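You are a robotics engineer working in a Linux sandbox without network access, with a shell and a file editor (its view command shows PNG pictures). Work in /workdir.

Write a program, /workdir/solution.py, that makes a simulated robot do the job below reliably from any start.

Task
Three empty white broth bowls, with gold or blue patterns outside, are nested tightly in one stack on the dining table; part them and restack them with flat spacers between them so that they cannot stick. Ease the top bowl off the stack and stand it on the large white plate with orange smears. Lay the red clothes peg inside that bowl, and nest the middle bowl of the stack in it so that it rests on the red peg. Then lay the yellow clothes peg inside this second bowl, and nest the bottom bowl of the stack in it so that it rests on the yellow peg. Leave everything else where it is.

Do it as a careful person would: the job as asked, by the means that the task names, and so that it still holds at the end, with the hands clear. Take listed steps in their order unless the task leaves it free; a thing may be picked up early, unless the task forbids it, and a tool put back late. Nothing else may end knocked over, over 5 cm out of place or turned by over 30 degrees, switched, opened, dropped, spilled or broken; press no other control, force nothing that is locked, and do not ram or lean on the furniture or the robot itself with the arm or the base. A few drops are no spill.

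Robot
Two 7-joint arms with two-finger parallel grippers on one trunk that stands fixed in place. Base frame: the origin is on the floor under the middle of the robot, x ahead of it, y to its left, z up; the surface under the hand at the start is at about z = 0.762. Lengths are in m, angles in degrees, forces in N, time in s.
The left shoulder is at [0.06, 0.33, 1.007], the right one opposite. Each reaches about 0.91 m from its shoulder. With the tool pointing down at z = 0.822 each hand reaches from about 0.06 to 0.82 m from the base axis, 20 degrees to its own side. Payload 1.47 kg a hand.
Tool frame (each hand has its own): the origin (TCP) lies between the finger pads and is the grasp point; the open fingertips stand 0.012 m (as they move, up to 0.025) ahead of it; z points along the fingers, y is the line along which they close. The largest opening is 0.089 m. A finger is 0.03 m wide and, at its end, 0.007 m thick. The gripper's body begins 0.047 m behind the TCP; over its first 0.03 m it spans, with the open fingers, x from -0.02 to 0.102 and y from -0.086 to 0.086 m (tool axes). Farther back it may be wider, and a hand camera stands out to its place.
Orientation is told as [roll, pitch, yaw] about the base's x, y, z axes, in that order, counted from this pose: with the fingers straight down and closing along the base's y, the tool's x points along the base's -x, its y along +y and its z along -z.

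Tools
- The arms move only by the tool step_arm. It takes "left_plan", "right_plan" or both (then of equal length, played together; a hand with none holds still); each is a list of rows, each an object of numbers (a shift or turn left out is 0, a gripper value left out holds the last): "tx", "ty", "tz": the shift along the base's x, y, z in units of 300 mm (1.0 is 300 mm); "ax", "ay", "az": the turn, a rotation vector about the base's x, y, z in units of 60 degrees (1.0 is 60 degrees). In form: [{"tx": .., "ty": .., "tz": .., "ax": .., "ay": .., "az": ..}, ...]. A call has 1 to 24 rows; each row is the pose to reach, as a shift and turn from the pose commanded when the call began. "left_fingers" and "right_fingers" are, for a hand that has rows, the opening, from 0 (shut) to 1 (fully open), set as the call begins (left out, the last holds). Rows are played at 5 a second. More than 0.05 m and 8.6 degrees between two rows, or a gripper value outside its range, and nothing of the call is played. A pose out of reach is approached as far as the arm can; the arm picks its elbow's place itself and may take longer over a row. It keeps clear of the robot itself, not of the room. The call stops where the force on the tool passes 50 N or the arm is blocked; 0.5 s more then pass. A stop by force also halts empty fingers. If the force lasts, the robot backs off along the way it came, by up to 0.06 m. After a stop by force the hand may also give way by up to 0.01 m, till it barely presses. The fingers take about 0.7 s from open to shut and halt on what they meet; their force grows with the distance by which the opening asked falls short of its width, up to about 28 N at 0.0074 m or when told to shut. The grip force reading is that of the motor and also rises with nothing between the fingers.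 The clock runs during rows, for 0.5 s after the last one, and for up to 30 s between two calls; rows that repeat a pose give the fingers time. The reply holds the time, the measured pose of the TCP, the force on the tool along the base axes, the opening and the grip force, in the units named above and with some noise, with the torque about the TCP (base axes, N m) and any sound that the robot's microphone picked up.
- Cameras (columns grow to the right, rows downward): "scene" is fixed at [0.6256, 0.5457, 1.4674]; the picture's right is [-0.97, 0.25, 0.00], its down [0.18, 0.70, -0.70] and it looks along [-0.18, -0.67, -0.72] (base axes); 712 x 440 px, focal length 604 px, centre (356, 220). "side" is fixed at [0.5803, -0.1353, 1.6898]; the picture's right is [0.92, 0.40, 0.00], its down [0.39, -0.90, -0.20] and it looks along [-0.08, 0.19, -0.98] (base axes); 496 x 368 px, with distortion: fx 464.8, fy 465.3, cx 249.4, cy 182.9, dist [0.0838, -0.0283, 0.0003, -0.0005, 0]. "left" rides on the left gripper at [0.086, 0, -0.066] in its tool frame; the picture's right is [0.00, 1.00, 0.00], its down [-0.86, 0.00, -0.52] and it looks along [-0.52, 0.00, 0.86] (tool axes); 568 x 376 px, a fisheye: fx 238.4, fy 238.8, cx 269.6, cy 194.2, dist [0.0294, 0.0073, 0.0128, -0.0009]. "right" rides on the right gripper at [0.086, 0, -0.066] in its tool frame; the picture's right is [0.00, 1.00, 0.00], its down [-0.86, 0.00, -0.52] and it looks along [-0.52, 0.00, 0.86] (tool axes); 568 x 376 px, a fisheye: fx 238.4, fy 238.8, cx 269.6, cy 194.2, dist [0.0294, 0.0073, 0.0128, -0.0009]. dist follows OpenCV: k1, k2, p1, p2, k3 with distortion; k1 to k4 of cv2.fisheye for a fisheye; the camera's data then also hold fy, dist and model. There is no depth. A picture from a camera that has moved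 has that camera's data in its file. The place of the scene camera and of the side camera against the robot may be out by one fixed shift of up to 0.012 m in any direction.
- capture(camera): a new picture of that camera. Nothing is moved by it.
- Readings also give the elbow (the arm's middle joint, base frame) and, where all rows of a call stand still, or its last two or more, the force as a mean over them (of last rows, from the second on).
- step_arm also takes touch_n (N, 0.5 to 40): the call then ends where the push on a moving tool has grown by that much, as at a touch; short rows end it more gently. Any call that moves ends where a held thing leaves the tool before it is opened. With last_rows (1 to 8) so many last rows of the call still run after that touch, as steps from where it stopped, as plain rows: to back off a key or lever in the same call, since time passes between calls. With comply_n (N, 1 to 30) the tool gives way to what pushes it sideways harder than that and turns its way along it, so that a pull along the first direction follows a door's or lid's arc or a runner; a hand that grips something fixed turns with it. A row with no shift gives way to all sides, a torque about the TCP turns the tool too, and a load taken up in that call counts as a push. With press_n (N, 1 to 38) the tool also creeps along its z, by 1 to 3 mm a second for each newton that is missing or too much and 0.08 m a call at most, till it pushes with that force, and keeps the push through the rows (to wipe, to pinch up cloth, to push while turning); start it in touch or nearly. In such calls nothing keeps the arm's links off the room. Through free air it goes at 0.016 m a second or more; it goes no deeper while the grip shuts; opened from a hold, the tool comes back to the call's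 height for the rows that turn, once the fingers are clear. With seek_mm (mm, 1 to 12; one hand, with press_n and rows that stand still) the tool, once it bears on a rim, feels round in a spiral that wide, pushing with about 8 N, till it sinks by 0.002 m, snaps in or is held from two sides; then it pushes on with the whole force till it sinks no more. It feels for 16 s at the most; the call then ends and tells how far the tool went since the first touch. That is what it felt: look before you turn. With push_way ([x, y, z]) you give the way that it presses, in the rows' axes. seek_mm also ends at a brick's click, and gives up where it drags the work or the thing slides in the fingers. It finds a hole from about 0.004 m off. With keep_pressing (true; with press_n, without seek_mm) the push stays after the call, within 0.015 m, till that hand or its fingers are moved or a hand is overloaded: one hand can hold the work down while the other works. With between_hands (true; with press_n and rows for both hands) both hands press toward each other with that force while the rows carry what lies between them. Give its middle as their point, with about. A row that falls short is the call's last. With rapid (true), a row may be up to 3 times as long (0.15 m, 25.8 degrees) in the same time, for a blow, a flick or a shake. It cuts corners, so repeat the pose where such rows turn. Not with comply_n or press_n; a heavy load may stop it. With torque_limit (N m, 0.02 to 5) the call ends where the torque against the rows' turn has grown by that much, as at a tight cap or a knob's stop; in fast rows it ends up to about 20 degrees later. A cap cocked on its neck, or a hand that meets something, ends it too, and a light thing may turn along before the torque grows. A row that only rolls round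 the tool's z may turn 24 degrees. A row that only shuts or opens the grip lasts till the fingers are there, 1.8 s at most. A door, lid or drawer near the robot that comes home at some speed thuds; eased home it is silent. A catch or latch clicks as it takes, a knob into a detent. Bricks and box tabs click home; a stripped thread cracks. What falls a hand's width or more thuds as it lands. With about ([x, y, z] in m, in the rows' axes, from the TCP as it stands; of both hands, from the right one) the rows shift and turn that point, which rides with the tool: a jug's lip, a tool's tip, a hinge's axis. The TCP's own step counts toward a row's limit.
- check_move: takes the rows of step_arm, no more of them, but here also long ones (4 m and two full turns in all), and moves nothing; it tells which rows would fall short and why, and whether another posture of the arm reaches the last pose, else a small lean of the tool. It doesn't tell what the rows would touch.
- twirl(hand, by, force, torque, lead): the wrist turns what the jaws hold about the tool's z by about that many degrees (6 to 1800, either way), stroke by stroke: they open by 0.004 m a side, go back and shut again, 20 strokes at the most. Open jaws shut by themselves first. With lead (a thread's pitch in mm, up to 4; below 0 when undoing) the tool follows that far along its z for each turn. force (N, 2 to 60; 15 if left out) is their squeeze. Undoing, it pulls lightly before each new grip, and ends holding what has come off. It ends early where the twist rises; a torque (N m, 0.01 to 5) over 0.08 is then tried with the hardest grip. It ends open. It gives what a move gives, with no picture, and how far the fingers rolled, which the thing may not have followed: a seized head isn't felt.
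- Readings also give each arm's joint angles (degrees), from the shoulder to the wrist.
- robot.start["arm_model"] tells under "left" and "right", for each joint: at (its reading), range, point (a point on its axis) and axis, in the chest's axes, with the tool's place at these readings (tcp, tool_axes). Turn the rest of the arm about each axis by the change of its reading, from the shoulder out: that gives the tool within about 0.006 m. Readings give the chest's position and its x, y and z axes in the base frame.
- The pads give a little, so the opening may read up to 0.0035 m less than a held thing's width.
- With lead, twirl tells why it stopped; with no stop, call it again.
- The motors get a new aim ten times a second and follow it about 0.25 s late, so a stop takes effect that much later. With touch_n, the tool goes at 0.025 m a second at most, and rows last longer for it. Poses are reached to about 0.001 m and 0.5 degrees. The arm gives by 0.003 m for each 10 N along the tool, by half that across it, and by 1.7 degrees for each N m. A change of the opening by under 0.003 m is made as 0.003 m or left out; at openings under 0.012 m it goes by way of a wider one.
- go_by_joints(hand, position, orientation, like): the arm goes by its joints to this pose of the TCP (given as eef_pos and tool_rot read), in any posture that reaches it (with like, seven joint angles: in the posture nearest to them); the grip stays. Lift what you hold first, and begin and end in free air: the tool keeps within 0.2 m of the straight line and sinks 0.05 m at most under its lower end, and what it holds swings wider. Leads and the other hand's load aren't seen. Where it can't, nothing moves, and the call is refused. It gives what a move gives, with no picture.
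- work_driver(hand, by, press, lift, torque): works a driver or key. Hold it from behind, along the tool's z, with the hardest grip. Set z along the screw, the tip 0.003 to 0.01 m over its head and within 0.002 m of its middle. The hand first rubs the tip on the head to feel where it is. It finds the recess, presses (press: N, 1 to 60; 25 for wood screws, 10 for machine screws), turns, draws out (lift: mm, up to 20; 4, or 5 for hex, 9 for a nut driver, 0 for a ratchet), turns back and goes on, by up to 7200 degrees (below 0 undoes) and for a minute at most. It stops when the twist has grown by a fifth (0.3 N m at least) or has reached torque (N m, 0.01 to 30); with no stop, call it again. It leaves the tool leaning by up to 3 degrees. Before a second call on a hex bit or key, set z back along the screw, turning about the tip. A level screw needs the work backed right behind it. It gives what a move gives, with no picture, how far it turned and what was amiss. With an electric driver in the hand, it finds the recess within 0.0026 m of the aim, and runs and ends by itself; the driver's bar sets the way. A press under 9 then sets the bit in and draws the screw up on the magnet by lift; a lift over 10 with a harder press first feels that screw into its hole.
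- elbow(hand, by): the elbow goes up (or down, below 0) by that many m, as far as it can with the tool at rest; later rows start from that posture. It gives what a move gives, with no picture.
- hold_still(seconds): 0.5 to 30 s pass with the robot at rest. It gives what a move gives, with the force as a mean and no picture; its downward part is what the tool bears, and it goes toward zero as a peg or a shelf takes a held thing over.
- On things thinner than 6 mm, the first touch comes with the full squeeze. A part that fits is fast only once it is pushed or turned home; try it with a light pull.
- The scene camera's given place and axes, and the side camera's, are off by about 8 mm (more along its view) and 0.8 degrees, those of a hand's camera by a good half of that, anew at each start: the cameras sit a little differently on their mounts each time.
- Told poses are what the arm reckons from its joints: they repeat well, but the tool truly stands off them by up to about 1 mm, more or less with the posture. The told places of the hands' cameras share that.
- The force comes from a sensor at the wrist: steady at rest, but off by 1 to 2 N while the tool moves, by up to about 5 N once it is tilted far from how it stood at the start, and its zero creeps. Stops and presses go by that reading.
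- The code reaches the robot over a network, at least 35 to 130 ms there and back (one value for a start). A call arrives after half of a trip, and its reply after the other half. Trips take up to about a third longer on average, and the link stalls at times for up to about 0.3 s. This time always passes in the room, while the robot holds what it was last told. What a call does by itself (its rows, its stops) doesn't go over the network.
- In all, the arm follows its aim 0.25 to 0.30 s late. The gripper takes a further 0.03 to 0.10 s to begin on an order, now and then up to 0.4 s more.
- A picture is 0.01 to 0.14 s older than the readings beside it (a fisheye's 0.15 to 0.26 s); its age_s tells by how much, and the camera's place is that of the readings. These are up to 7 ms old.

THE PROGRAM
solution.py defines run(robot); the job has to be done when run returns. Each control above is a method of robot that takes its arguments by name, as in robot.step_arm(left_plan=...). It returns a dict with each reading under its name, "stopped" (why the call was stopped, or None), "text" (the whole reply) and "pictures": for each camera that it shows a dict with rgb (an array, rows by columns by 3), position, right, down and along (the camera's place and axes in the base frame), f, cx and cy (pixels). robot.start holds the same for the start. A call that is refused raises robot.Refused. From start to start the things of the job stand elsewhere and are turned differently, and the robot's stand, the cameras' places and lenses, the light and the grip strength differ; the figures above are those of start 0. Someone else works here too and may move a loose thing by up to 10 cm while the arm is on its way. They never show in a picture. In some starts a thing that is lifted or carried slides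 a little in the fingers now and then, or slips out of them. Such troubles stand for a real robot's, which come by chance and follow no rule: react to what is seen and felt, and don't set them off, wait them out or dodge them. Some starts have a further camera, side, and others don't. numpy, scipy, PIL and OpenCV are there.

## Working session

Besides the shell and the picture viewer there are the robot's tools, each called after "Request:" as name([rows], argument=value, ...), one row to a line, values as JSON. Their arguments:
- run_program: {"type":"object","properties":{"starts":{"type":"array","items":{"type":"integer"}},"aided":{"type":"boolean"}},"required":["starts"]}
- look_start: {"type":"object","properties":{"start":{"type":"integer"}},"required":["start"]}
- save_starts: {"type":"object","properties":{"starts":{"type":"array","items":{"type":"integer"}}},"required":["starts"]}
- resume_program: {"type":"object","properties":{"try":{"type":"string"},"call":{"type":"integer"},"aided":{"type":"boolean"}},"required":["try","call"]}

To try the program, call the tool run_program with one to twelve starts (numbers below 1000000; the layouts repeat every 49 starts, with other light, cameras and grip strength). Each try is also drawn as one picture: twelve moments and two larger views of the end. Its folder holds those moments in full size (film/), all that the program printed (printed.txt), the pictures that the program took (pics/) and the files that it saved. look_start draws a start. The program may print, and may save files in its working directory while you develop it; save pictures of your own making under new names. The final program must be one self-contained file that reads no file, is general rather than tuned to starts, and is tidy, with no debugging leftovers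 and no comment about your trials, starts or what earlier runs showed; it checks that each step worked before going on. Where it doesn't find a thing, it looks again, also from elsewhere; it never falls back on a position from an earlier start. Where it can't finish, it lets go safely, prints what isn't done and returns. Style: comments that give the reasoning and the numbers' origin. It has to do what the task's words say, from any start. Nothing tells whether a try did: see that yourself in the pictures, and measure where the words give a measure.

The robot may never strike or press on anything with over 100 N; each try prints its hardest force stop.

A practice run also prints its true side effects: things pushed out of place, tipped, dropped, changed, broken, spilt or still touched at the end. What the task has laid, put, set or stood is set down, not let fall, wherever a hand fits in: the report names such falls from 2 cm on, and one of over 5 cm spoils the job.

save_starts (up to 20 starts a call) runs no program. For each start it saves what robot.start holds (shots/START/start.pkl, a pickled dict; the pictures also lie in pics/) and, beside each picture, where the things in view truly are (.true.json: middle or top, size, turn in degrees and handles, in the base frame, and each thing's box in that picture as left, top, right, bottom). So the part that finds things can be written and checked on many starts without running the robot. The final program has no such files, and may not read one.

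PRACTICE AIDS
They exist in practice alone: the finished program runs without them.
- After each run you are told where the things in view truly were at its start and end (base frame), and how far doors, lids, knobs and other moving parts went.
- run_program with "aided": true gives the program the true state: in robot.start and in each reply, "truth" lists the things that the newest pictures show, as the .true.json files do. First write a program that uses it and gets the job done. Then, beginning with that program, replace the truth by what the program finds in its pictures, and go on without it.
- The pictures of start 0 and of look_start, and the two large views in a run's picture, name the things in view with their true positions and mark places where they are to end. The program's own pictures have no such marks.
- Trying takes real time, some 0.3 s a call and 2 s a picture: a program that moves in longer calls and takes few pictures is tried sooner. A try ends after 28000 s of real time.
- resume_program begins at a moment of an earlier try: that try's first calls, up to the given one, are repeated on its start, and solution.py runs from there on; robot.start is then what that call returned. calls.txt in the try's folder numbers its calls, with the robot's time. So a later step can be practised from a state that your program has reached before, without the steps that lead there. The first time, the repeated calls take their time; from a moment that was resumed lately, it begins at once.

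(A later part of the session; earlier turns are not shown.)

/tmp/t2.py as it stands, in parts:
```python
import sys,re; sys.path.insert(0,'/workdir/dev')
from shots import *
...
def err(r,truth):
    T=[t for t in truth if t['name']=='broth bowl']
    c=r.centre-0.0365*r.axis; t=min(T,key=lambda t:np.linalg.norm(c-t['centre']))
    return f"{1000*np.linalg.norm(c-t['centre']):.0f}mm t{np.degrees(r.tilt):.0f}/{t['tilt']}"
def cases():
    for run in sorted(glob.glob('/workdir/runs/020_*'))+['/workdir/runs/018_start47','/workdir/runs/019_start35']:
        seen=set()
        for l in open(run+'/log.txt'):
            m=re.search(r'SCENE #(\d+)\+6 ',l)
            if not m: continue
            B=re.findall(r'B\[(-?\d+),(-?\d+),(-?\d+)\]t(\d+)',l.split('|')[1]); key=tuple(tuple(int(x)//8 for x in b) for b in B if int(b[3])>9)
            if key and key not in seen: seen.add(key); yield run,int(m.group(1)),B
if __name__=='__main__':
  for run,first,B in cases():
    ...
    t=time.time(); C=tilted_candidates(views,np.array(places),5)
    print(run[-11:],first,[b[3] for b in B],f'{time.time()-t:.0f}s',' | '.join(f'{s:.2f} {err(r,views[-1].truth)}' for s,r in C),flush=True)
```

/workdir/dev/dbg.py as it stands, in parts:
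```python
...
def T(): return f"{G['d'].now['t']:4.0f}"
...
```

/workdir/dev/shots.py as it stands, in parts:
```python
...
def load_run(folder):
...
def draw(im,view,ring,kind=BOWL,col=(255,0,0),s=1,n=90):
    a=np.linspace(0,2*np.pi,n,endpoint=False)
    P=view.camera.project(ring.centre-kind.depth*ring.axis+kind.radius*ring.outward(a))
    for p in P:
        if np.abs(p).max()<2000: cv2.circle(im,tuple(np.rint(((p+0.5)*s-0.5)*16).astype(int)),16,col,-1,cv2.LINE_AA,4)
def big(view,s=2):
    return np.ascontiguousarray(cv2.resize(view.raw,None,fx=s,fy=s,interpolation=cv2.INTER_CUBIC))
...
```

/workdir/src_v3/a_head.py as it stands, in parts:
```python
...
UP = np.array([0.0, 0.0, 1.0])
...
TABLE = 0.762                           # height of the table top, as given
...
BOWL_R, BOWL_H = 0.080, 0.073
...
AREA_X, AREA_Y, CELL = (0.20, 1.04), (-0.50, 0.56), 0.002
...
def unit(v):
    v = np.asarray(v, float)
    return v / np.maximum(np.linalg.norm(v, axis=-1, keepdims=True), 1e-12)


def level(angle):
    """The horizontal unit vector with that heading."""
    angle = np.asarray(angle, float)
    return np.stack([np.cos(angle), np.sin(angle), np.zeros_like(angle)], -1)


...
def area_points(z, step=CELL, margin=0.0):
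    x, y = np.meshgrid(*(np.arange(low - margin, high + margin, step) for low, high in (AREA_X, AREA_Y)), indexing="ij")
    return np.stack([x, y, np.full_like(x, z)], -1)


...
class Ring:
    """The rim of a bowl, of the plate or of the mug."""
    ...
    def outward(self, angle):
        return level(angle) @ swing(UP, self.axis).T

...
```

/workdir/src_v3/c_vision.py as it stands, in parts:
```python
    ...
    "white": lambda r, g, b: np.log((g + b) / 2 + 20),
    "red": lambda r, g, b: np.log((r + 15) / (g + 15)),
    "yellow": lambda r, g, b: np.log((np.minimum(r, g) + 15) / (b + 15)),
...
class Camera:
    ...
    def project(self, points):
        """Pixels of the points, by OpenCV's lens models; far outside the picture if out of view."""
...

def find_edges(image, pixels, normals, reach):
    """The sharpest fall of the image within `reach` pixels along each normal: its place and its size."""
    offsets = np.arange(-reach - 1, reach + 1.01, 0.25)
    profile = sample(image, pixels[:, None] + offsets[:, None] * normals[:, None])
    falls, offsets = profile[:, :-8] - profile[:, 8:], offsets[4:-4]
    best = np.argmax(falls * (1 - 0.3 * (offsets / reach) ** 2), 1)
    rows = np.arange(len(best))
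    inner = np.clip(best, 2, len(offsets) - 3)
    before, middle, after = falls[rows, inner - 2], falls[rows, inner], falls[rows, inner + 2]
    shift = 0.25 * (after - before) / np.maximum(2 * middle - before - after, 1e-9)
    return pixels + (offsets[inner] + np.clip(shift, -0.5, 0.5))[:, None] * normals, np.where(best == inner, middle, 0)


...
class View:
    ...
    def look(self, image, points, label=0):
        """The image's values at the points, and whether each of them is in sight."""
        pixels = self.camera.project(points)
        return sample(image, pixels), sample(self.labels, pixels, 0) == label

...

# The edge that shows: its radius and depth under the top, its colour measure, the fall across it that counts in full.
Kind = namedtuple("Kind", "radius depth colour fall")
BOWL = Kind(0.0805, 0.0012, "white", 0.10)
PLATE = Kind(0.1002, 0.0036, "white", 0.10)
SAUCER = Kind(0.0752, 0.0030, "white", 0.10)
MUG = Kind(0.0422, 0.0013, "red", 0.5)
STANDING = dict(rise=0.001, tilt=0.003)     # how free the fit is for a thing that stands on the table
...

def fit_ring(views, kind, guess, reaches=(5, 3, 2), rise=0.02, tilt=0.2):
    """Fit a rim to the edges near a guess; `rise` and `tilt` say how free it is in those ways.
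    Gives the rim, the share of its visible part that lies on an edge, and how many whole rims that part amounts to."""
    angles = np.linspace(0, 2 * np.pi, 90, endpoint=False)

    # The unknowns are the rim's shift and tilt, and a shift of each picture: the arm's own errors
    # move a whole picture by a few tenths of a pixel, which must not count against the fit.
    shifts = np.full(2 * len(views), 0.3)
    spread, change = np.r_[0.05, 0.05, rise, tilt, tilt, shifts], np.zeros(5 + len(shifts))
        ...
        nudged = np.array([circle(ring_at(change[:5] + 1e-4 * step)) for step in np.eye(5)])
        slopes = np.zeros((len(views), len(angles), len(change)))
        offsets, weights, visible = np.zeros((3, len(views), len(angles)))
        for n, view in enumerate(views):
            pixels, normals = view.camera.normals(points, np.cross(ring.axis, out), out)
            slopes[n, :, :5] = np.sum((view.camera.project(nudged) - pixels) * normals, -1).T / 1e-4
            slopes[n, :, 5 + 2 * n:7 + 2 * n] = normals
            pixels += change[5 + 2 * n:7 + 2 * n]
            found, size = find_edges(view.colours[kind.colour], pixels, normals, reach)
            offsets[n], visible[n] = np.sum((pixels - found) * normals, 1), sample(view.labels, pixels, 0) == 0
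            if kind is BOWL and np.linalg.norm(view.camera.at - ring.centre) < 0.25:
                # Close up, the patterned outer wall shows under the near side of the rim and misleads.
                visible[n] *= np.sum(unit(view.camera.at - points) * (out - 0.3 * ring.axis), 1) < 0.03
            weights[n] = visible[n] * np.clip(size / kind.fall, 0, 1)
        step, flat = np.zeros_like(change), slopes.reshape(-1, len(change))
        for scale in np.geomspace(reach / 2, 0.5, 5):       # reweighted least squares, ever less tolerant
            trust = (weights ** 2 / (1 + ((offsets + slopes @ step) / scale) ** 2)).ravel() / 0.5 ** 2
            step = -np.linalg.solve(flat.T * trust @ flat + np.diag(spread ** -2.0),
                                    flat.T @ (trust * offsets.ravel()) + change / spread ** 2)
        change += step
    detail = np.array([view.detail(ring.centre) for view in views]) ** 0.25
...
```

View /tmp/m.png

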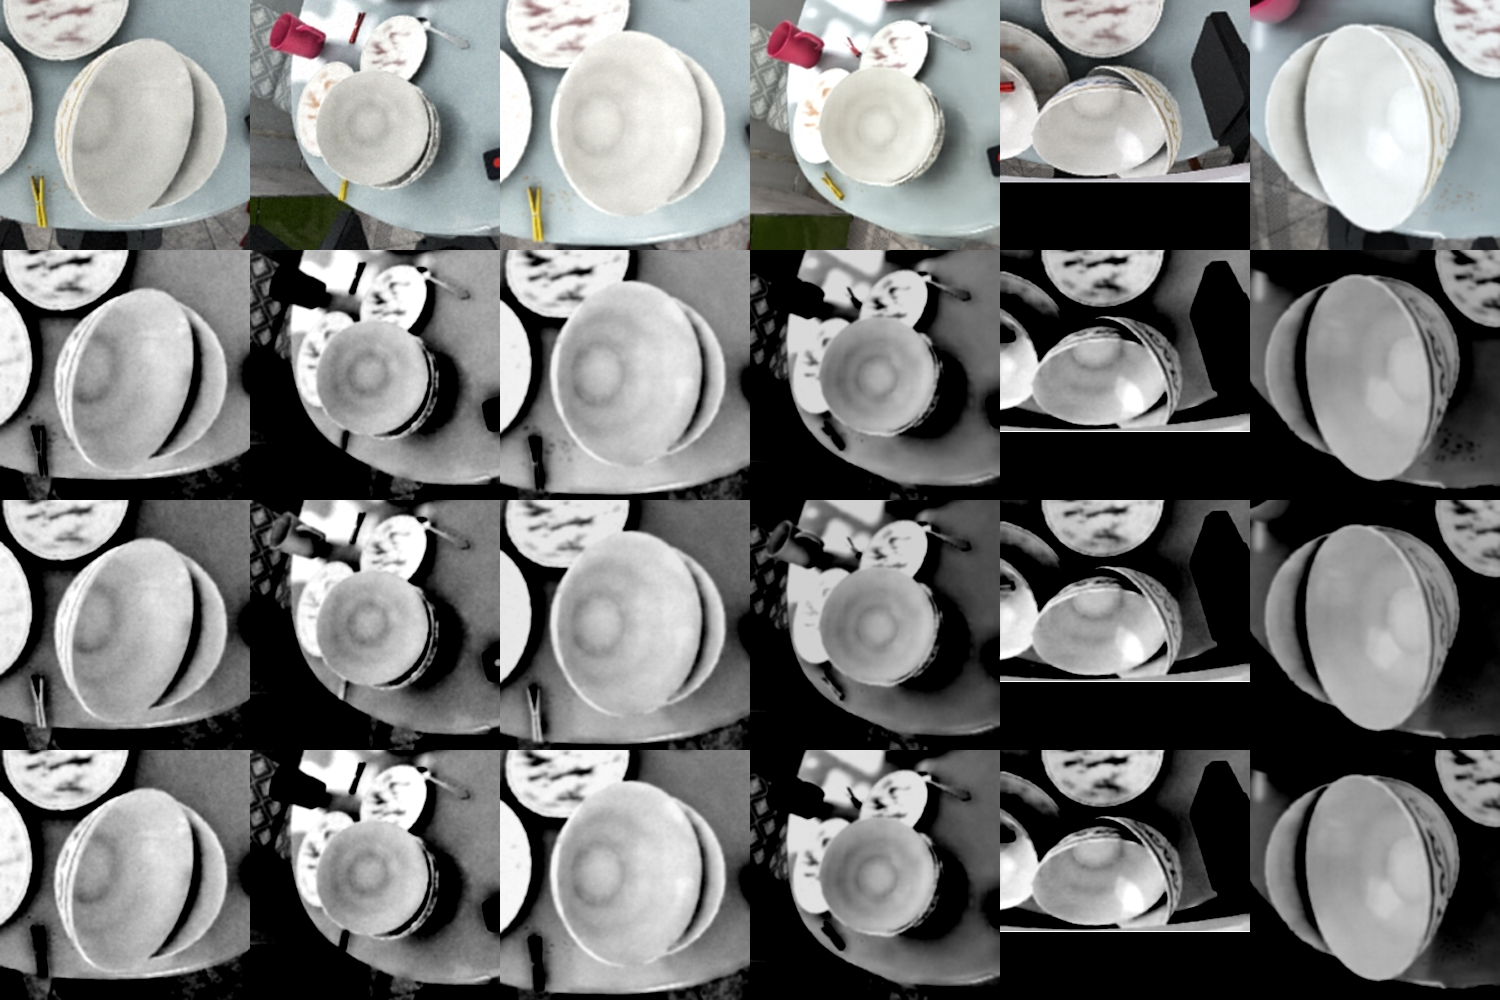

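```bash
cd /workdir && cat > /tmp/t4.py <<'E'
import sys,re; sys.path.insert(0,'/workdir/dev'); sys.path.insert(0,'/tmp')
from shots import *
from t2 import cases,err
def tipped_candidates(views, place, count, pol=1.0, ten=1.0, K=3.0, blur=0.7, chan=0):
    step, reach = 0.005, 17
    low, high = np.r_[place[:2]-0.07, TABLE+0.06], np.r_[place[:2]+0.07, TABLE+0.16]
    points = np.stack(np.meshgrid(*(np.arange(a-reach*step, b+reach*step, step) for a,b in zip(low,high)), indexing='ij'),-1)
    size = np.subtract(points.shape[:3], 2*reach)
    I,J=np.triu_indices(3)
    fields=[]; middle=(low+high)/2; seen=[]
    for view in views:
        im=np.log(view.rgb[...,0]+20) if chan==0 else view.colours['white']
        values, visible = view.look(cv2.GaussianBlur(im,(0,0),blur) if blur else im, points)
        slope=np.stack(np.gradient(values)); n=np.linalg.norm(slope,axis=0)
        g=visible*slope/np.maximum(n,BOWL.fall/2)
        fields.append(np.float32(np.concatenate([g,g[I]*g[J]]))); seen.append(visible[reach:-reach,reach:-reach,reach:-reach].mean())
    fields=np.array(fields); rays=unit([v.camera.at-middle for v in views])
    best=np.full(size,-np.inf,np.float32); axes=np.zeros((*size,3))
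    for tilt in np.radians(np.arange(7,66,7)):
        for heading in np.linspace(0,2*np.pi,int(50*np.sin(tilt))+1,endpoint=False):
            ring=Ring(middle,np.cos(tilt)*UP+np.sin(tilt)*level(heading))
            w=np.float32(np.clip((rays@ring.axis-0.15)/0.45,0,1))
            field=np.tensordot(w/np.float32(w@seen+1),fields,1)
            score=np.zeros(size,np.float32)
            for out in ring.outward(np.linspace(0,2*np.pi,30,endpoint=False)):
                i,j,k=reach+np.rint(BOWL.radius/step*out).astype(int)
                t=np.cross(ring.axis,out); Q=(np.eye(3)-K*np.outer(t,t))*(2-np.eye(3))
                co=np.float32(np.r_[-pol*out,ten*Q[I,J]]/30)
                score+=np.tensordot(co,field[:,i:i+size[0],j:j+size[1],k:k+size[2]],1)
            m=score>best; axes[m]=ring.axis; best[m]=score[m]
    found=[]
    for _ in range(count):
        i,j,k=np.unravel_index(best.argmax(),size)
        found.append((best[i,j,k],Ring(low+step*np.array([i,j,k]),axes[i,j,k].copy())))
        best[max(i-2,0):i+3,max(j-2,0):j+3,max(k-2,0):k+3]=-np.inf
    return found
def good(r,t):
    c=r.centre-0.0365*r.axis
    return np.linalg.norm(c-t['centre'])<0.012 and abs(np.degrees(r.tilt)-t['tilt'])<10
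if __name__=='__main__':
  for run,first,B in cases():
    D,view,n=load_run(run); views=[view(k) for k in range(first,first+6)]
    for tt in [t for t in views[-1].truth if t['name']=='broth bowl' and t['tilt']>9]:
        out=[]; t=time.time()
        for kw in (dict(ten=0),dict(pol=0),dict(),dict(K=5)):
            C=tipped_candidates(views,np.array(tt['centre'])+[0.011,-0.007,0],12,**kw)
            g=[i for i,(s,r) in enumerate(C) if good(r,tt)]; b=[s for s,r in C if not any(good(r,x) for x in views[-1].truth if x['name']=='broth bowl')]
            out.append(f"#{g[0]} {C[g[0]][0]:.2f}/{b[0]:.2f}" if g else f'-- /{b[0]:.2f}')
        print(run[-11:],first,tt['tilt'],f'{time.time()-t:.0f}s',' | '.join(out),flush=True)
E
timeout 570 python /tmp/t4.py
```

```text
/020_start0 9 50 19s #2 0.35/0.37 | #0 0.43/0.38 | #2 0.69/0.74 | #1 0.56/0.60
020_start13 9 39 18s #4 0.32/0.36 | -- /0.41 | -- /0.68 | -- /0.52
020_start15 38 15 20s #5 0.31/0.42 | #0 0.51/0.45 | #1 0.83/0.86 | #9 0.43/0.70
020_start15 38 49 20s #5 0.31/0.39 | -- /0.42 | -- /0.82 | -- /0.67
020_start15 68 19 21s #0 0.34/0.34 | #3 0.38/0.46 | #0 0.71/0.63 | #0 0.58/0.48
020_start18 18 19 20s #3 0.48/0.56 | #0 0.54/0.52 | #0 1.07/1.06 | #1 0.93/0.99
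020_start18 58 10 22s #1 0.40/0.39 | #0 0.44/0.43 | #0 0.79/0.77 | #1 0.59/0.62
020_start18 58 56 20s #1 0.39/0.34 | -- /0.40 | #1 0.71/0.65 | -- /0.56
020_start18 70 10 20s #1 0.40/0.37 | #0 0.44/0.42 | #1 0.77/0.76 | #2 0.57/0.63
020_start18 70 56 23s #1 0.39/0.34 | -- /0.40 | #1 0.76/0.66 | #0 0.62/0.50
020_start18 101 56 21s #0 0.51/0.43 | #0 0.52/0.47 | #0 1.02/0.89 | #0 0.90/0.81
/020_start2 38 12 21s #0 0.42/0.41 | #0 0.46/0.42 | #0 0.83/0.77 | #0 0.70/0.62
/020_start2 38 49 23s #1 0.41/0.41 | -- /0.44 | #3 0.73/0.80 | -- /0.67
/020_start2 67 39 23s #0 0.51/0.39 | #0 0.60/0.48 | #0 1.09/0.80 | #0 1.03/0.81
020_start28 9 43 22s #0 0.49/0.41 | #0 0.47/0.38 | #0 0.94/0.79 | #0 0.83/0.70
020_start28 9 46 21s #0 0.51/0.41 | #0 0.50/0.39 | #0 0.98/0.80 | #0 0.89/0.70
020_start28 48 33 22s #0 0.54/0.45 | #0 0.50/0.36 | #0 1.04/0.74 | #0 0.92/0.65
020_start28 48 49 22s -- /0.44 | #1 0.39/0.37 | #1 0.77/0.73 | #1 0.68/0.63
020_start28 58 32 21s #0 0.48/0.39 | #0 0.47/0.37 | #0 0.95/0.73 | #0 0.81/0.67
020_start28 58 49 22s #1 0.38/0.35 | #1 0.36/0.35 | #1 0.74/0.70 | #1 0.65/0.62
020_start28 80 27 21s #0 0.47/0.38 | #0 0.45/0.34 | #0 0.88/0.72 | #0 0.75/0.58
020_start28 80 45 23s -- /0.37 | -- /0.34 | #1 0.68/0.64 | -- /0.57
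/020_start3 9 51 23s #5 0.32/0.37 | #0 0.42/0.39 | #2 0.64/0.69 | #5 0.48/0.56
020_start34 9 38 23s #3 0.33/0.40 | -- /0.43 | #5 0.59/0.78 | -- /0.64
020_start36 9 41 22s -- /0.42 | #2 0.44/0.51 | -- /0.88 | -- /0.74
020_start41 9 32 24s -- /0.39 | -- /0.48 | #3 0.69/0.85 | #3 0.54/0.74
```

```bash
cd /workdir && cat > /tmp/t5.py <<'E'
import sys,re; sys.path.insert(0,'/workdir/dev'); sys.path.insert(0,'/tmp')
from shots import *
from t2 import cases,err
from t4 import good
def circles(view, dbg=None):
    points=area_points(TABLE+0.09,0.0015)
    values,visible=view.look(np.log(view.rgb[...,0]+20),points)
    slope=[np.int16(1000*gaussian_filter(values,1.0,order=o)) for o in ((0,1),(1,0))]
    edges=cv2.Canny(*slope,6,15,L2gradient=True)*np.uint8(visible)
    if dbg is not None: dbg.append(edges)
    random=np.random.default_rng(0); picks=[]
    for chain in cv2.findContours(edges,cv2.RETR_LIST,cv2.CHAIN_APPROX_NONE)[0]:
        n=len(chain)
        if n>120:
            i=random.integers(n,size=(n//2,1))+np.int32(random.uniform(70,280,(n//2,1))*np.linspace(0,1,16))
            picks.append(points[chain[i%n,0,1],chain[i%n,0,0]])
    if not picks: return np.zeros((0,3)),np.zeros((0,3))
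    rays=unit(np.concatenate(picks)-view.camera.at)
    I,J=np.triu_indices(3)
    A=rays[...,I]*rays[...,J]
    w,v=np.linalg.eigh(A.transpose(0,2,1)@A)
    Q=np.zeros((len(rays),3,3)); Q[:,I,J]=v[:,:,0]; Q=Q+Q.transpose(0,2,1)
    off=np.einsum('nki,nij,nkj->nk',rays,Q,rays)/2/np.linalg.norm(rays@Q,axis=-1)
    Q=Q[np.abs(off).max(1)<0.005]
    l,e=np.linalg.eigh(-Q*np.sign(np.linalg.det(Q))[:,None,None])
    l3,l2,l1=l.T[...,None]; e3=e[...,0]*-np.sign(e[:,2:,0]); e1=e[...,2]
    a,b=np.sqrt((l1-l2)/(l1-l3)),np.sqrt((l2-l3)/(l1-l3))
    C=np.concatenate([view.camera.at+BOWL.radius/np.sqrt(-l1*l3)*(s*l3*a*e1+l1*b*e3) for s in (1,-1)])
    N=np.concatenate([-(s*a*e1+b*e3) for s in (1,-1)])
    ok=(C[:,2]>TABLE+0.06)&(C[:,2]<TABLE+0.17)&(N[:,2]>0.35)
    return C[ok],N[ok]
def score(views,C,N,side=0.002):
    u=unit(np.cross(N,[1,0,0.01])); v=np.cross(N,u); a=np.linspace(0,2*np.pi,48,endpoint=False)[:,None]
    out=np.cos(a)*u[:,None]+np.sin(a)*v[:,None]; tot=0; wt=0
    for view in views:
        im=np.log(view.rgb[...,0]+20)
        inner,outer=(view.look(im,C[:,None]+(BOWL.radius+s)*out) for s in (-side,side))
        w=np.clip((np.sum(unit(view.camera.at-C)*N,1)-0.15)/0.3,0,1)[:,None]*inner[1]*outer[1]
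        d=(inner[0]-outer[0])/BOWL.fall
        tot=tot+np.sum(w*np.clip(d,-0.3,1),1); wt=wt+w.sum(1)
    return tot/(wt+48)
if __name__=='__main__':
  for run,first,B in cases():
    D,view,n=load_run(run); views=[view(k) for k in range(first,first+6)]
    t=time.time(); P=[circles(v) for v in views]; C,N=map(np.concatenate,zip(*P)); t1=time.time()-t
    S=score(views,C,N); found=[]
    for _ in range(12):
        i=S.argmax(); found.append((S[i],Ring(C[i],N[i]))); S[(np.linalg.norm(C-C[i],axis=1)<0.012)&(N@N[i]>0.98)]=-1
    out=[]
    for tt in [t for t in views[-1].truth if t['name']=='broth bowl' and t['tilt']>9]:
        g=[i for i,(s,r) in enumerate(found) if good(r,tt)]; b=[s for s,r in found if not any(good(r,x) for x in views[-1].truth if x['name']=='broth bowl')]
        out.append(f"t{tt['tilt']} "+(f"#{g[0]} {found[g[0]][0]:.2f}/{b[0]:.2f} {err(found[g[0]][1],views[-1].truth)}" if g else f'-- /{b[0]:.2f}'))
    print(run[-11:],first,[len(p[0]) for p in P],f'{t1:.1f} {time.time()-t:.1f}s',' | '.join(out),flush=True)
E
timeout 570 python /tmp/t5.py
```

```text
/020_start0 9 [691, 579, 749, 314, 594, 144] 1.5 1.9s t50 -- /0.47
020_start13 9 [770, 598, 521, 112, 614, 43] 1.4 1.8s t39 -- /0.44
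020_start15 38 [658, 1012, 563, 24, 681, 71] 1.3 1.7s t15 #1 0.50/0.43 3mm t15/15 | t49 -- /0.43
020_start15 68 [34, 678, 706, 41, 749, 170] 1.2 1.6s t19 -- /0.35
020_start18 18 [863, 642, 576, 597, 938, 61] 1.3 1.9s t19 #0 0.62/0.52 3mm t18/19
020_start18 58 [482, 685, 357, 9, 679, 54] 1.4 1.8s t10 #1 0.49/0.42 2mm t11/10 | t56 #2 0.47/0.42 3mm t58/56
020_start18 70 [567, 607, 490, 5, 601, 41] 1.4 1.8s t10 #1 0.51/0.41 5mm t11/10 | t56 #2 0.48/0.41 3mm t56/56
020_start18 101 [322, 317, 702, 659, 774, 279] 1.4 1.9s t56 #0 0.58/0.41 4mm t56/56
/020_start2 38 [400, 611, 258, 17, 667, 85] 1.4 1.7s t12 #1 0.55/0.40 3mm t12/12 | t49 #3 0.42/0.40 3mm t43/49
/020_start2 67 [534, 414, 143, 83, 540, 97] 1.4 1.6s t39 #1 0.70/0.39 3mm t38/39
020_start28 9 [176, 106, 169, 73, 378, 46] 1.4 1.5s t43 #0 0.63/0.41 2mm t43/43 | t46 #3 0.40/0.41 6mm t50/46
020_start28 48 [229, 165, 225, 24, 334, 62] 1.4 1.6s t33 #0 0.51/0.41 3mm t37/33 | t49 #4 0.40/0.41 6mm t43/49
020_start28 58 [254, 335, 215, 181, 127, 37] 1.4 1.6s t32 #3 0.41/0.44 10mm t37/32 | t49 #4 0.41/0.44 10mm t39/49
020_start28 80 [45, 102, 279, 12, 452, 40] 1.3 1.4s t27 #2 0.36/0.36 11mm t35/27 | t45 -- /0.36
/020_start3 9 [675, 431, 615, 174, 744, 92] 1.3 1.6s t51 -- /0.47
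020_start34 9 [712, 878, 637, 231, 823, 73] 1.2 1.7s t38 #1 0.39/0.45 4mm t38/38
020_start36 9 [626, 890, 988, 217, 862, 64] 1.3 1.7s t41 -- /0.46
020_start41 9 [579, 587, 437, 254, 910, 48] 1.4 1.8s t32 #3 0.38/0.47 7mm t34/32
/020_start7 9 [622, 938, 722, 102, 630, 76] 1.3 1.7s t39 -- /0.46
/020_start8 9 [663, 888, 745, 171, 682, 85] 1.4 1.8s t39 #4 0.36/0.44 4mm t39/39
018_start47 29 [366, 966, 264, 522, 999, 239] 1.3 1.9s t23 #3 0.48/0.67 2mm t21/23
019_start35 41 [517, 619, 413, 417, 768, 91] 1.5 1.9s t20 #1 0.72/0.47 3mm t17/20/tmp/t5.py:27: RuntimeWarning: invalid value encountered in divide
  a,b=np.sqrt((l1-l2)/(l1-l3)),np.sqrt((l2-l3)/(l1-l3))
/tmp/t5.py:28: RuntimeWarning: divide by zero encountered in divide
  C=np.concatenate([view.camera.at+BOWL.radius/np.sqrt(-l1*l3)*(s*l3*a*e1+l1*b*e3) for s in (1,-1)])
```

```bash
cd /workdir && cat > /tmp/t6.py <<'E'
import sys,re; sys.path.insert(0,'/workdir/dev'); sys.path.insert(0,'/tmp')
from shots import *
from t5 import *
def true_ring(views,t):
    h=np.radians(np.arange(0,360,1.0)); tl=np.radians(t['tilt']); N=np.cos(tl)*UP+np.sin(tl)*level(h); C=np.array(t['centre'])+0.0365*N
    S=score(views,C,N,0.003); i=S.argmax(); return Ring(C[i],N[i]),S[i]
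if __name__=='__main__':
  rows=[]
  for r,first in (('020_start0',9),('020_start7',9),('020_start36',9),('020_start13',9)):
    D,view,n=load_run('runs/'+r); views=[view(k) for k in range(first,first+6)]
    t=max((t for t in views[-1].truth if t['name']=='broth bowl'),key=lambda t:t['tilt']); ring,s=true_ring(views,t)
    print(r,ring.centre,ring.axis,s,[round(float(score([v],ring.centre[None],ring.axis[None])[0]),2) for v in views],[round(float(unit(v.camera.at-ring.centre)@ring.axis),2) for v in views])
    row=[]
    for v in (views[0],views[3],views[5]):
        im=big(v); draw(im,v,ring,s=2,n=45); p=(2*v.camera.project(ring.centre)).astype(int)
        row.append(cv2.copyMakeBorder(im,200,200,200,200,cv2.BORDER_CONSTANT)[p[1]+20:p[1]+380,p[0]+20:p[0]+380])
    e=[]; circles(views[3],e); i,j=np.rint((ring.centre[:2]-[AREA_X[0],AREA_Y[0]])/0.0015).astype(int)
    row.append(cv2.resize(np.repeat(e[0][i-90:i+90,j-90:j+90][::-1,::-1,None],3,2),(360,360),interpolation=cv2.INTER_NEAREST))
    rows.append(np.hstack(row))
  cv2.imwrite('/tmp/m.png',np.vstack(rows)[...,::-1])
E
python /tmp/t6.py 2>&1 | grep -v Warn
```

```text
  a,b=np.sqrt((l1-l2)/(l1-l3)),np.sqrt((l2-l3)/(l1-l3))
  C=np.concatenate([view.camera.at+BOWL.radius/np.sqrt(-l1*l3)*(s*l3*a*e1+l1*b*e3) for s in (1,-1)])
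020_start0 [ 0.54 -0.13  0.87] [-0.12 -0.76  0.64] 0.32627033980356324 [0.0, 0.0, 0.0, 0.3, 0.0, 0.16] [-0.12, -0.25, -0.32, 0.59, 0.13, 0.98]
020_start7 [ 0.54 -0.08  0.87] [-0.03 -0.63  0.78] 0.4244684394203964 [0.04, 0.0, 0.0, 0.33, 0.26, 0.18] [0.19, 0.02, -0.1, 0.85, 0.4, 0.99]
020_start36 [ 0.54 -0.08  0.87] [-0.02 -0.66  0.75] 0.45175932602842783 [0.02, 0.0, 0.0, 0.39, 0.25, 0.17] [0.17, 0.0, -0.13, 0.84, 0.41, 1.0]
020_start13 [ 0.54 -0.12  0.87] [-0.05 -0.63  0.78] 0.37659355143479756 [0.0, 0.0, 0.0, 0.35, 0.06, 0.18] [0.07, -0.07, -0.16, 0.76, 0.32, 1.0]
```

View /tmp/m.png

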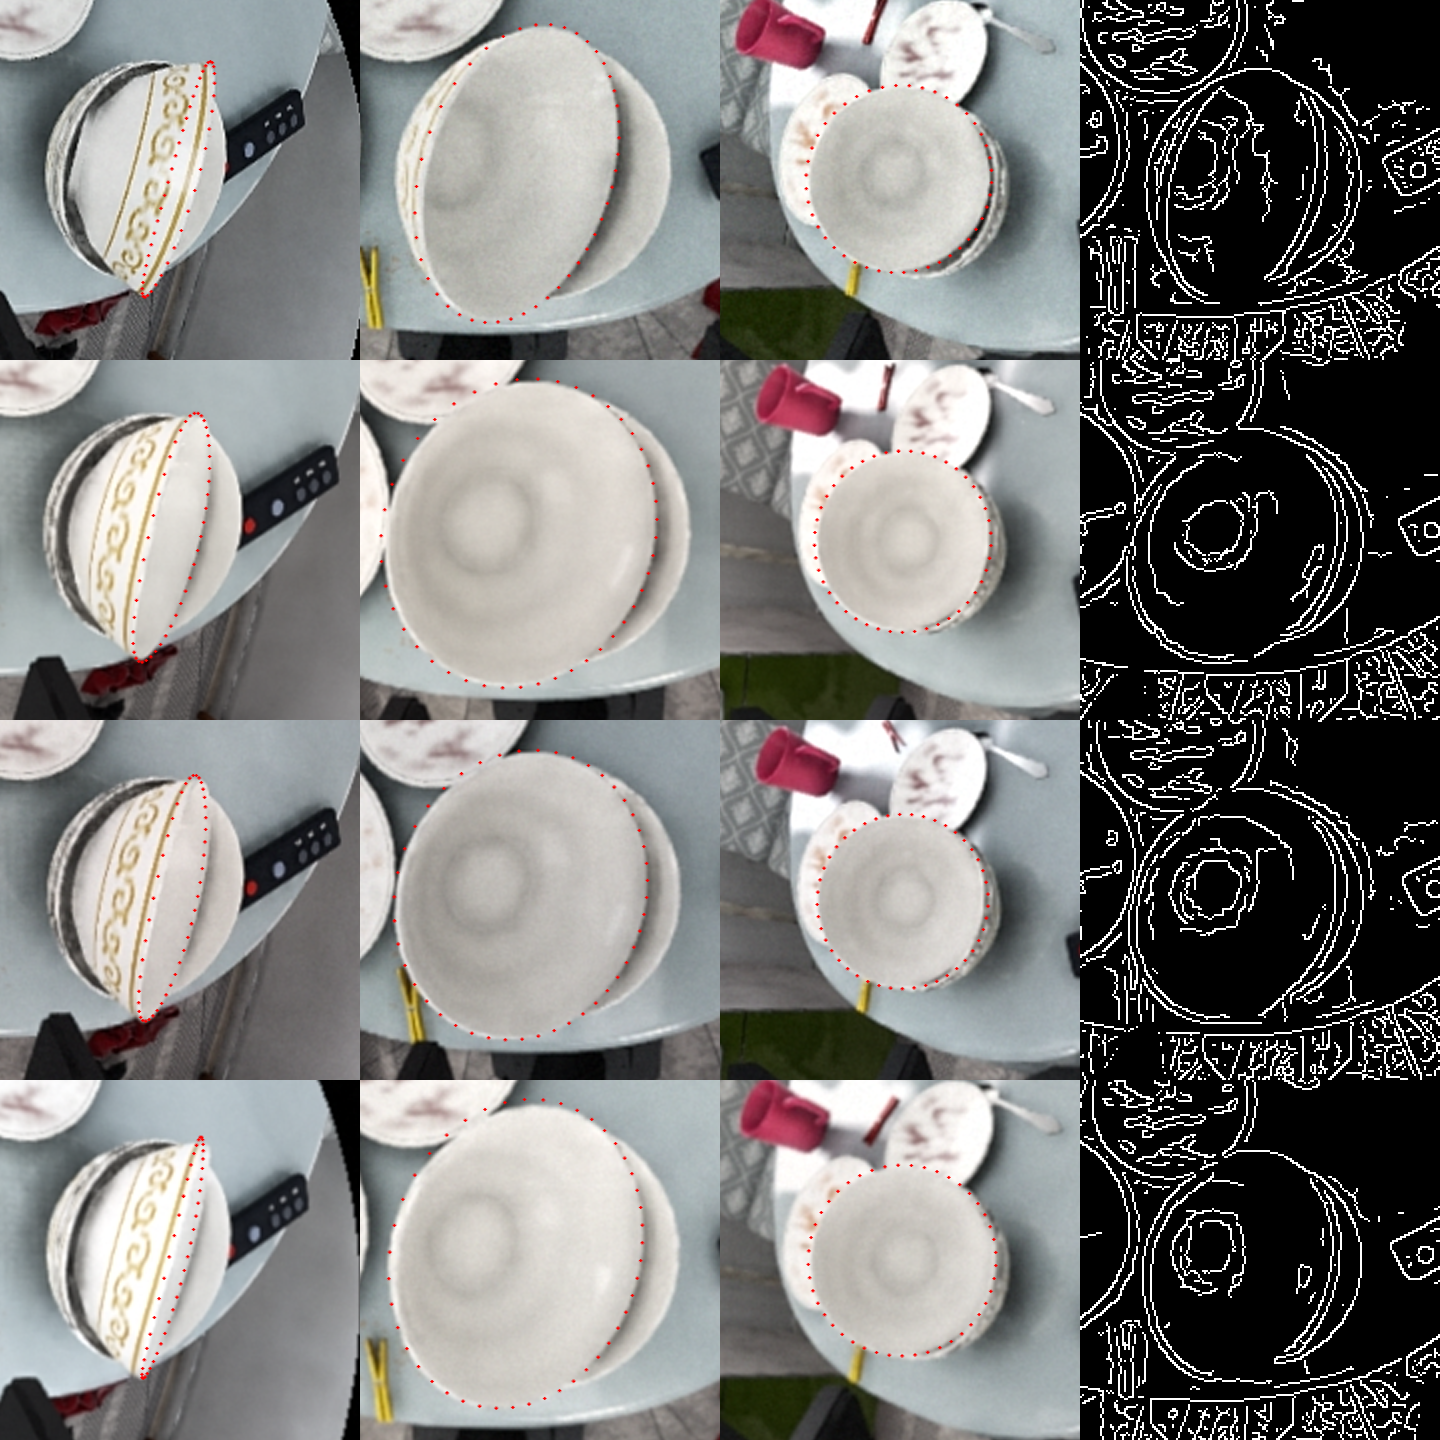

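```bash
cd /workdir && cat > /tmp/t7.py <<'E'
import sys,re; sys.path.insert(0,'/workdir/dev'); sys.path.insert(0,'/tmp')
from shots import *
from t2 import cases,err
from t4 import good
def edginess(view,blur,wide,full,k):
    im=cv2.GaussianBlur(np.log(view.rgb+20),(0,0),blur)
    g=np.hypot(*np.gradient(im,axis=(0,1))).max(-1)
    e=np.minimum(g/full,1)
    return e-k*cv2.GaussianBlur(e,(0,0),wide)
def tipped_candidates(views, place, count, blur=1.0,wide=5,full=0.02,k=1.0,inner=0.5,step=0.004,dt=6):
    reach = int(BOWL.radius/step)+2
    low, high = np.r_[place[:2]-0.07, TABLE+0.064], np.r_[place[:2]+0.07, TABLE+0.156]
    points = np.stack(np.meshgrid(*(np.arange(a-reach*step, b+reach*step, step) for a,b in zip(low,high)), indexing='ij'),-1)
    size = np.subtract(points.shape[:3], 2*reach)
    fields=[]; middle=(low+high)/2; seen=[]
    for view in views:
        values, visible = view.look(edginess(view,blur,wide,full,k), points)
        fields.append(np.float32(values*visible)); seen.append(visible[reach:-reach,reach:-reach,reach:-reach].mean())
    fields=np.array(fields); rays=unit([v.camera.at-middle for v in views])
    best=np.full(size,-np.inf,np.float32); axes=np.zeros((*size,3))
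    for tilt in np.radians(np.arange(dt,66,dt)):
        for heading in np.linspace(0,2*np.pi,int(360/dt*np.sin(tilt))+1,endpoint=False):
            ring=Ring(middle,np.cos(tilt)*UP+np.sin(tilt)*level(heading))
            w=np.float32(np.clip((rays@ring.axis-0.15)/0.3,0,1))
            field=np.tensordot(w/np.float32(w@seen+1),fields,1)
            score=np.zeros(size,np.float32); s2=score.copy()
            for out in ring.outward(np.linspace(0,2*np.pi,40,endpoint=False)):
                i,j,kk=reach+np.rint(0.0795/step*out).astype(int)
                score+=field[i:i+size[0],j:j+size[1],kk:kk+size[2]]
                if inner:
                    i,j,kk=reach+np.rint(0.064/step*out).astype(int)
                    s2+=field[i:i+size[0],j:j+size[1],kk:kk+size[2]]
            score=(score-inner*s2)/40
            m=score>best; axes[m]=ring.axis; best[m]=score[m]
    found=[]
    for _ in range(count):
        i,j,k=np.unravel_index(best.argmax(),size)
        found.append((best[i,j,k],Ring(low+step*np.array([i,j,k]),axes[i,j,k].copy())))
        best[max(i-3,0):i+4,max(j-3,0):j+4,max(k-3,0):k+4]=-np.inf
    return found
def table(fn,variants,sel=None):
  for run,first,B in cases():
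    if sel and not any(run.endswith(s) for s in sel): continue
    D,view,n=load_run(run); views=[view(k) for k in range(first,first+6)]
    for tt in [t for t in views[-1].truth if t['name']=='broth bowl' and t['tilt']>25]:
        out=[]; t=time.time()
        for kw in variants:
            C=fn(views,np.array(tt['centre'])+[0.011,-0.007,0],12,**kw)
            g=[i for i,(s,r) in enumerate(C) if good(r,tt)]; b=[s for s,r in C if not any(good(r,x) for x in views[-1].truth if x['name']=='broth bowl')]
            out.append(f"#{g[0]} {C[g[0]][0]:.2f}/{b[0]:.2f}" if g else f'-- ..../{b[0]:.2f}')
        print(run[-11:],first,tt['tilt'],f'{time.time()-t:.0f}s',' | '.join(out),flush=True)
if __name__=='__main__':
    table(tipped_candidates,(dict(inner=0),dict(k=0,inner=1),dict(k=0.5,inner=1),dict(k=0,inner=1,full=0.035),dict(k=0,inner=1,blur=0.5,full=0.03)))
E
timeout 570 python /tmp/t7.py
```

```text
/020_start0 9 50 10s #0 0.11/0.07 | #0 0.37/0.24 | #0 0.27/0.17 | #0 0.40/0.34 | #0 0.38/0.29
020_start13 9 39 11s #0 0.12/0.09 | #0 0.39/0.29 | #0 0.29/0.22 | #0 0.38/0.29 | #0 0.39/0.29
020_start15 38 49 11s #3 0.08/0.09 | -- ..../0.30 | -- ..../0.21 | -- ..../0.32 | -- ..../0.30
020_start18 58 56 12s -- ..../0.08 | -- ..../0.28 | -- ..../0.20 | -- ..../0.32 | -- ..../0.30
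020_start18 70 56 11s #3 0.08/0.08 | -- ..../0.28 | -- ..../0.20 | -- ..../0.32 | -- ..../0.30
020_start18 101 56 11s #0 0.15/0.10 | #0 0.54/0.40 | #0 0.39/0.23 | #0 0.55/0.40 | #0 0.53/0.39
/020_start2 38 49 11s #2 0.08/0.09 | -- ..../0.31 | -- ..../0.23 | -- ..../0.34 | -- ..../0.33
/020_start2 67 39 11s #0 0.17/0.11 | #0 0.49/0.38 | #0 0.36/0.27 | #0 0.52/0.39 | #0 0.50/0.41
020_start28 9 43 11s #0 0.15/0.11 | #0 0.39/0.36 | #0 0.29/0.27 | #0 0.47/0.38 | #0 0.42/0.35
020_start28 9 46 12s #4 0.08/0.11 | #0 0.39/0.35 | #0 0.30/0.26 | #0 0.45/0.39 | #0 0.40/0.34
020_start28 48 33 11s #0 0.13/0.08 | #0 0.43/0.32 | #0 0.31/0.27 | #0 0.48/0.32 | #0 0.44/0.30
020_start28 48 49 11s #2 0.09/0.09 | #1 0.38/0.34 | #1 0.27/0.26 | #1 0.39/0.36 | #1 0.36/0.30
020_start28 58 32 12s #0 0.12/0.09 | #0 0.42/0.32 | #0 0.31/0.24 | #0 0.47/0.32 | #0 0.44/0.30
020_start28 58 49 11s #3 0.09/0.09 | #1 0.38/0.31 | #1 0.27/0.23 | #1 0.38/0.31 | #1 0.37/0.29
020_start28 80 27 12s #0 0.13/0.10 | #0 0.43/0.36 | #0 0.31/0.26 | #0 0.47/0.33 | #0 0.43/0.32
020_start28 80 45 11s #3 0.08/0.09 | #1 0.36/0.31 | #1 0.26/0.22 | #1 0.35/0.35 | #1 0.34/0.32
/020_start3 9 51 12s #0 0.12/0.08 | #0 0.44/0.30 | #0 0.32/0.21 | #0 0.46/0.31 | #0 0.44/0.30
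020_start34 9 38 12s #0 0.15/0.10 | #0 0.46/0.30 | #0 0.35/0.21 | #0 0.46/0.29 | #0 0.46/0.28
020_start36 9 41 11s #0 0.11/0.09 | #0 0.42/0.35 | #0 0.30/0.27 | #0 0.45/0.36 | #0 0.43/0.35
020_start41 9 32 11s #0 0.13/0.09 | #0 0.40/0.35 | #0 0.29/0.26 | #0 0.44/0.34 | #0 0.42/0.33
/020_start7 9 39 11s #0 0.12/0.09 | #0 0.42/0.36 | #0 0.31/0.26 | #0 0.42/0.33 | #0 0.42/0.33
/020_start8 9 39 11s #0 0.11/0.09 | #0 0.35/0.28 | #0 0.26/0.20 | #0 0.37/0.31 | #0 0.35/0.27
```

```bash
cd /workdir && python - <<'E'
import re
p='src/c_vision.py'; s=open(p).read()
s=s.replace('''    "red": lambda r, g, b: np.log((r + 15) / (g + 15)),''','''    "warm": lambda r, g, b: np.log(r + 20),
    "red": lambda r, g, b: np.log((r + 15) / (g + 15)),''')
s=s.replace('''def find_edges(image, pixels, normals, reach):
    """The sharpest fall of the image within `reach` pixels along each normal: its place and its size."""''','''def find_edges(image, pixels, normals, reach, rises=0.0):
    """The sharpest fall of the image within `reach` pixels along each normal: its place and its size.
    A rise counts as that share of a fall."""''')
s=s.replace('''    falls, offsets = profile[:, :-8] - profile[:, 8:], offsets[4:-4]
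''','''    falls, offsets = profile[:, :-8] - profile[:, 8:], offsets[4:-4]
    falls = np.maximum(falls, -rises * falls) if rises else falls
''')
s=s.replace('''# The edge that shows: its radius and depth under the top, its colour measure, the fall across it that counts in full.
Kind = namedtuple("Kind", "radius depth colour fall")
BOWL = Kind(0.0805, 0.0012, "white", 0.10)
''','''# The edge that shows: its radius and depth under the top, its colour measure, the fall across it that counts
# in full, and how much a rise counts. A tipped bowl's inside is shaded, so it may be darker than what lies behind.
Kind = namedtuple("Kind", "radius depth colour fall rises", defaults=[0.0])
BOWL = Kind(0.0805, 0.0012, "white", 0.10)
TIPPED = Kind(0.0805, 0.0012, "warm", 0.10, 0.7)
''')
s=s.replace('''def fit_ring(views, kind, guess''','''def facing(view, ring):
    """From 0 for a view of a bowl's outside, or along its rim's plane, to 1 for a good view into it."""
    return np.clip((unit(view.camera.at - ring.centre) @ ring.axis - 0.15) / 0.3, 0, 1)


def tipped_candidates(views, place, count):
    """The likeliest rims of any tilt within 0.07 of a place. Each view's edges are drawn out along its
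    rays; a rim is a circle that lies on edges while a smaller one, on the plain inside, doesn't."""
    step, margin = 0.004, 22
    low, high = np.r_[place[:2] - 0.07, TABLE + 0.064], np.r_[place[:2] + 0.07, TABLE + 0.156]
    lines = [np.arange(a - margin * step, b + margin * step, step) for a, b in zip(low, high)]
    points, size = np.stack(np.meshgrid(*lines, indexing="ij"), -1), [len(line) - 2 * margin for line in lines]
    volumes = []
    for view in views:
        slopes = np.hypot(*np.gradient(cv2.GaussianBlur(np.log(view.rgb + 20), (0, 0), 1.0), axis=(0, 1)))
        edges, visible = view.look(np.minimum(slopes.max(-1) / 0.03, 1), points)
        volumes.append([edges * visible, visible])
    volumes = np.array(volumes, np.float32)
    best, axes = np.zeros(size), np.tile(UP, (*size, 1))
    for tilt in np.radians(np.arange(12, 70, 6)):
        for heading in np.linspace(0, 2 * np.pi, int(60 * np.sin(tilt)), endpoint=False):
            ring = Ring((low + high) / 2, np.cos(tilt) * UP + np.sin(tilt) * level(heading))
            volume = np.tensordot(np.float32([facing(view, ring) for view in views]), volumes, 1)
            out = ring.outward(np.linspace(0, 2 * np.pi, 40, endpoint=False))
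            outer, inner = (sum(volume[:, i:i + size[0], j:j + size[1], k:k + size[2]]
                                for i, j, k in margin + np.rint(radius / step * out).astype(int))
                            for radius in (BOWL_R, 0.8 * BOWL_R))
            score = outer[0] / (outer[1] + len(out)) - (inner[0] + 0.2 * len(out)) / (inner[1] + len(out))
            axes[score > best], best = ring.axis, np.maximum(score, best)
    found = []
    for _ in range(count):
        index = np.unravel_index(best.argmax(), size)
        found.append(Ring(low + step * np.array(index), axes[index])); found[-1].score=best.max()
        best[tuple(slice(max(i - 3, 0), i + 4) for i in index)] = 0
    return found


def fit_ring(views, kind, guess''')
s=s.replace('''find_edges(view.colours[kind.colour], pixels, normals, reach)''','''find_edges(view.colours[kind.colour], pixels, normals, reach, kind.rises)''')
s=s.replace('''            if kind is BOWL and np.linalg.norm(view.camera.at - ring.centre) < 0.25:
                # Close up, the patterned outer wall shows under the near side of the rim and misleads.
''','''            visible[n] *= kind is not TIPPED or facing(view, ring) > 0.5
            if kind is TIPPED or kind is BOWL and np.linalg.norm(view.camera.at - ring.centre) < 0.25:
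                # Close up or aslant, the patterned outer wall shows under the near side of the rim and misleads.
''')
open(p,'w').write(s)
E
cat > /tmp/t8.py <<'E'
import sys,re; sys.path.insert(0,'/workdir/dev'); sys.path.insert(0,'/tmp')
from shots import *
from t2 import cases,err
for run,first,B in cases():
    D,view,n=load_run(run); N=11 if f'#{first}+11' in open(run+'/log.txt').read() else 6
    views=[view(k) for k in range(first,first+N)]
    tt=max((t for t in views[-1].truth if t['name']=='broth bowl'),key=lambda t:t['tilt'])
    t=time.time(); C=tipped_candidates(views,np.array(tt['centre'])+[0.011,-0.007,0],4); out=[]
    for r in C:
        f,s,v=fit_ring(views,TIPPED,r,(6,4,3,2)); out.append(f'{r.score:.2f} s{s:.2f} v{v:.1f} {err(f,views[-1].truth)}')
    print(run[-11:],first,N,f'{time.time()-t:.0f}s',' | '.join(out),flush=True)
E
timeout 570 python /tmp/t8.py
```

```text
/020_start0 9 11 6s 0.43 s0.84 v2.7 2mm t49/50 | 0.31 s0.84 v2.7 2mm t49/50 | 0.26 s0.84 v2.7 2mm t50/50 | 0.23 s0.84 v2.8 2mm t49/50
020_start13 9 11 6s 0.48 s0.78 v3.3 2mm t39/39 | 0.32 s0.78 v3.3 2mm t39/39 | 0.31 s0.74 v3.3 2mm t39/39 | 0.28 s0.36 v3.9 30mm t38/0
020_start15 38 6 5s 0.42 s0.76 v4.4 2mm t15/15 | 0.31 s0.53 v4.3 20mm t17/15 | 0.27 s0.65 v4.5 4mm t12/15 | 0.27 s0.77 v4.4 2mm t15/15
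020_start15 68 6 4s 0.30 s0.87 v3.3 1mm t9/9 | 0.27 s0.87 v3.3 2mm t9/9 | 0.22 s0.87 v3.3 1mm t9/9 | 0.22 s0.24 v3.7 45mm t27/9
020_start18 18 6 4s 0.59 s0.76 v4.0 4mm t17/19 | 0.40 s0.52 v4.1 9mm t25/19 | 0.37 s0.77 v4.1 2mm t21/19 | 0.33 s0.67 v3.9 6mm t15/19
020_start18 58 6 4s 0.44 s0.83 v4.0 2mm t11/10 | 0.31 s0.46 v3.9 29mm t19/10 | 0.29 s0.76 v4.0 2mm t11/10 | 0.27 s0.82 v4.0 2mm t11/10
020_start18 70 6 5s 0.44 s0.82 v4.0 2mm t11/10 | 0.31 s0.43 v3.9 28mm t19/10 | 0.30 s0.80 v4.0 3mm t11/10 | 0.25 s0.81 v4.0 2mm t11/10
020_start18 101 11 6s 0.55 s0.91 v2.5 2mm t56/56 | 0.38 s0.92 v2.5 2mm t56/56 | 0.35 s0.91 v2.5 2mm t56/56 | 0.29 s0.48 v3.7 18mm t33/56
/020_start2 38 6 5s 0.48 s0.80 v4.6 2mm t12/12 | 0.32 s0.54 v4.8 18mm t19/12 | 0.30 s0.80 v4.6 1mm t12/12 | 0.29 s0.58 v4.6 3mm t13/12
/020_start2 67 11 5s 0.60 s0.97 v4.5 1mm t39/39 | 0.32 s0.97 v4.5 1mm t39/39 | 0.32 s0.97 v4.5 1mm t39/39 | 0.31 s0.97 v4.5 1mm t39/39
020_start28 9 6 4s 0.42 s0.77 v4.0 1mm t43/43 | 0.34 s0.45 v3.9 6mm t52/46 | 0.30 s0.60 v4.0 6mm t40/43 | 0.25 s0.41 v3.7 15mm t60/46
020_start28 48 6 4s 0.46 s0.61 v4.1 7mm t37/33 | 0.39 s0.49 v4.1 7mm t39/33 | 0.30 s0.60 v4.0 18mm t36/33 | 0.28 s0.70 v4.1 2mm t35/33
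020_start28 58 6 4s 0.45 s0.62 v3.9 8mm t35/32 | 0.37 s0.44 v3.9 10mm t43/49 | 0.29 s0.60 v3.9 9mm t37/32 | 0.27 s0.38 v3.7 5mm t49/49
020_start28 80 6 4s 0.46 s0.65 v3.9 7mm t29/27 | 0.35 s0.43 v3.7 11mm t36/27 | 0.31 s0.66 v3.9 7mm t29/27 | 0.28 s0.47 v4.0 21mm t22/27
/020_start3 9 11 6s 0.48 s0.85 v2.7 1mm t50/51 | 0.32 s0.85 v2.7 1mm t50/51 | 0.26 s0.58 v2.7 20mm t63/51 | 0.25 s0.52 v3.5 13mm t41/51
020_start34 9 11 6s 0.47 s0.80 v3.5 1mm t38/38 | 0.32 s0.79 v3.5 1mm t38/38 | 0.31 s0.80 v3.5 1mm t38/38 | 0.30 s0.80 v3.5 1mm t38/38
020_start36 9 11 6s 0.48 s0.74 v4.0 0mm t41/41 | 0.37 s0.71 v3.9 1mm t41/41 | 0.33 s0.74 v4.0 0mm t41/41 | 0.29 s0.72 v3.9 1mm t42/41
020_start41 9 11 5s 0.52 s0.83 v3.7 1mm t31/32 | 0.34 s0.83 v3.7 2mm t31/32 | 0.30 s0.82 v3.7 2mm t31/32 | 0.30 s0.85 v3.7 1mm t31/32
/020_start7 9 11 5s 0.49 s0.71 v4.0 1mm t40/39 | 0.33 s0.74 v4.0 2mm t40/39 | 0.30 s0.71 v4.0 1mm t40/39 | 0.28 s0.73 v4.0 2mm t40/39
/020_start8 9 11 5s 0.45 s0.75 v3.3 3mm t39/39 | 0.31 s0.55 v3.1 5mm t44/39 | 0.30 s0.75 v3.3 3mm t39/39 | 0.28 s0.75 v3.3 3mm t39/39
018_start47 29 6 4s 0.48 s0.87 v1.7 2mm t23/23 | 0.31 s0.57 v1.6 11mm t20/23 | 0.28 s0.89 v1.7 2mm t23/23 | 0.25 s0.50 v2.8 45mm t47/23
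019_start35 41 6 4s 0.60 s0.91 v4.5 2mm t19/20 | 0.41 s0.66 v4.7 2mm t26/20 | 0.41 s0.54 v4.6 7mm t24/20 | 0.33 s0.51 v4.4 7mm t37/20
```

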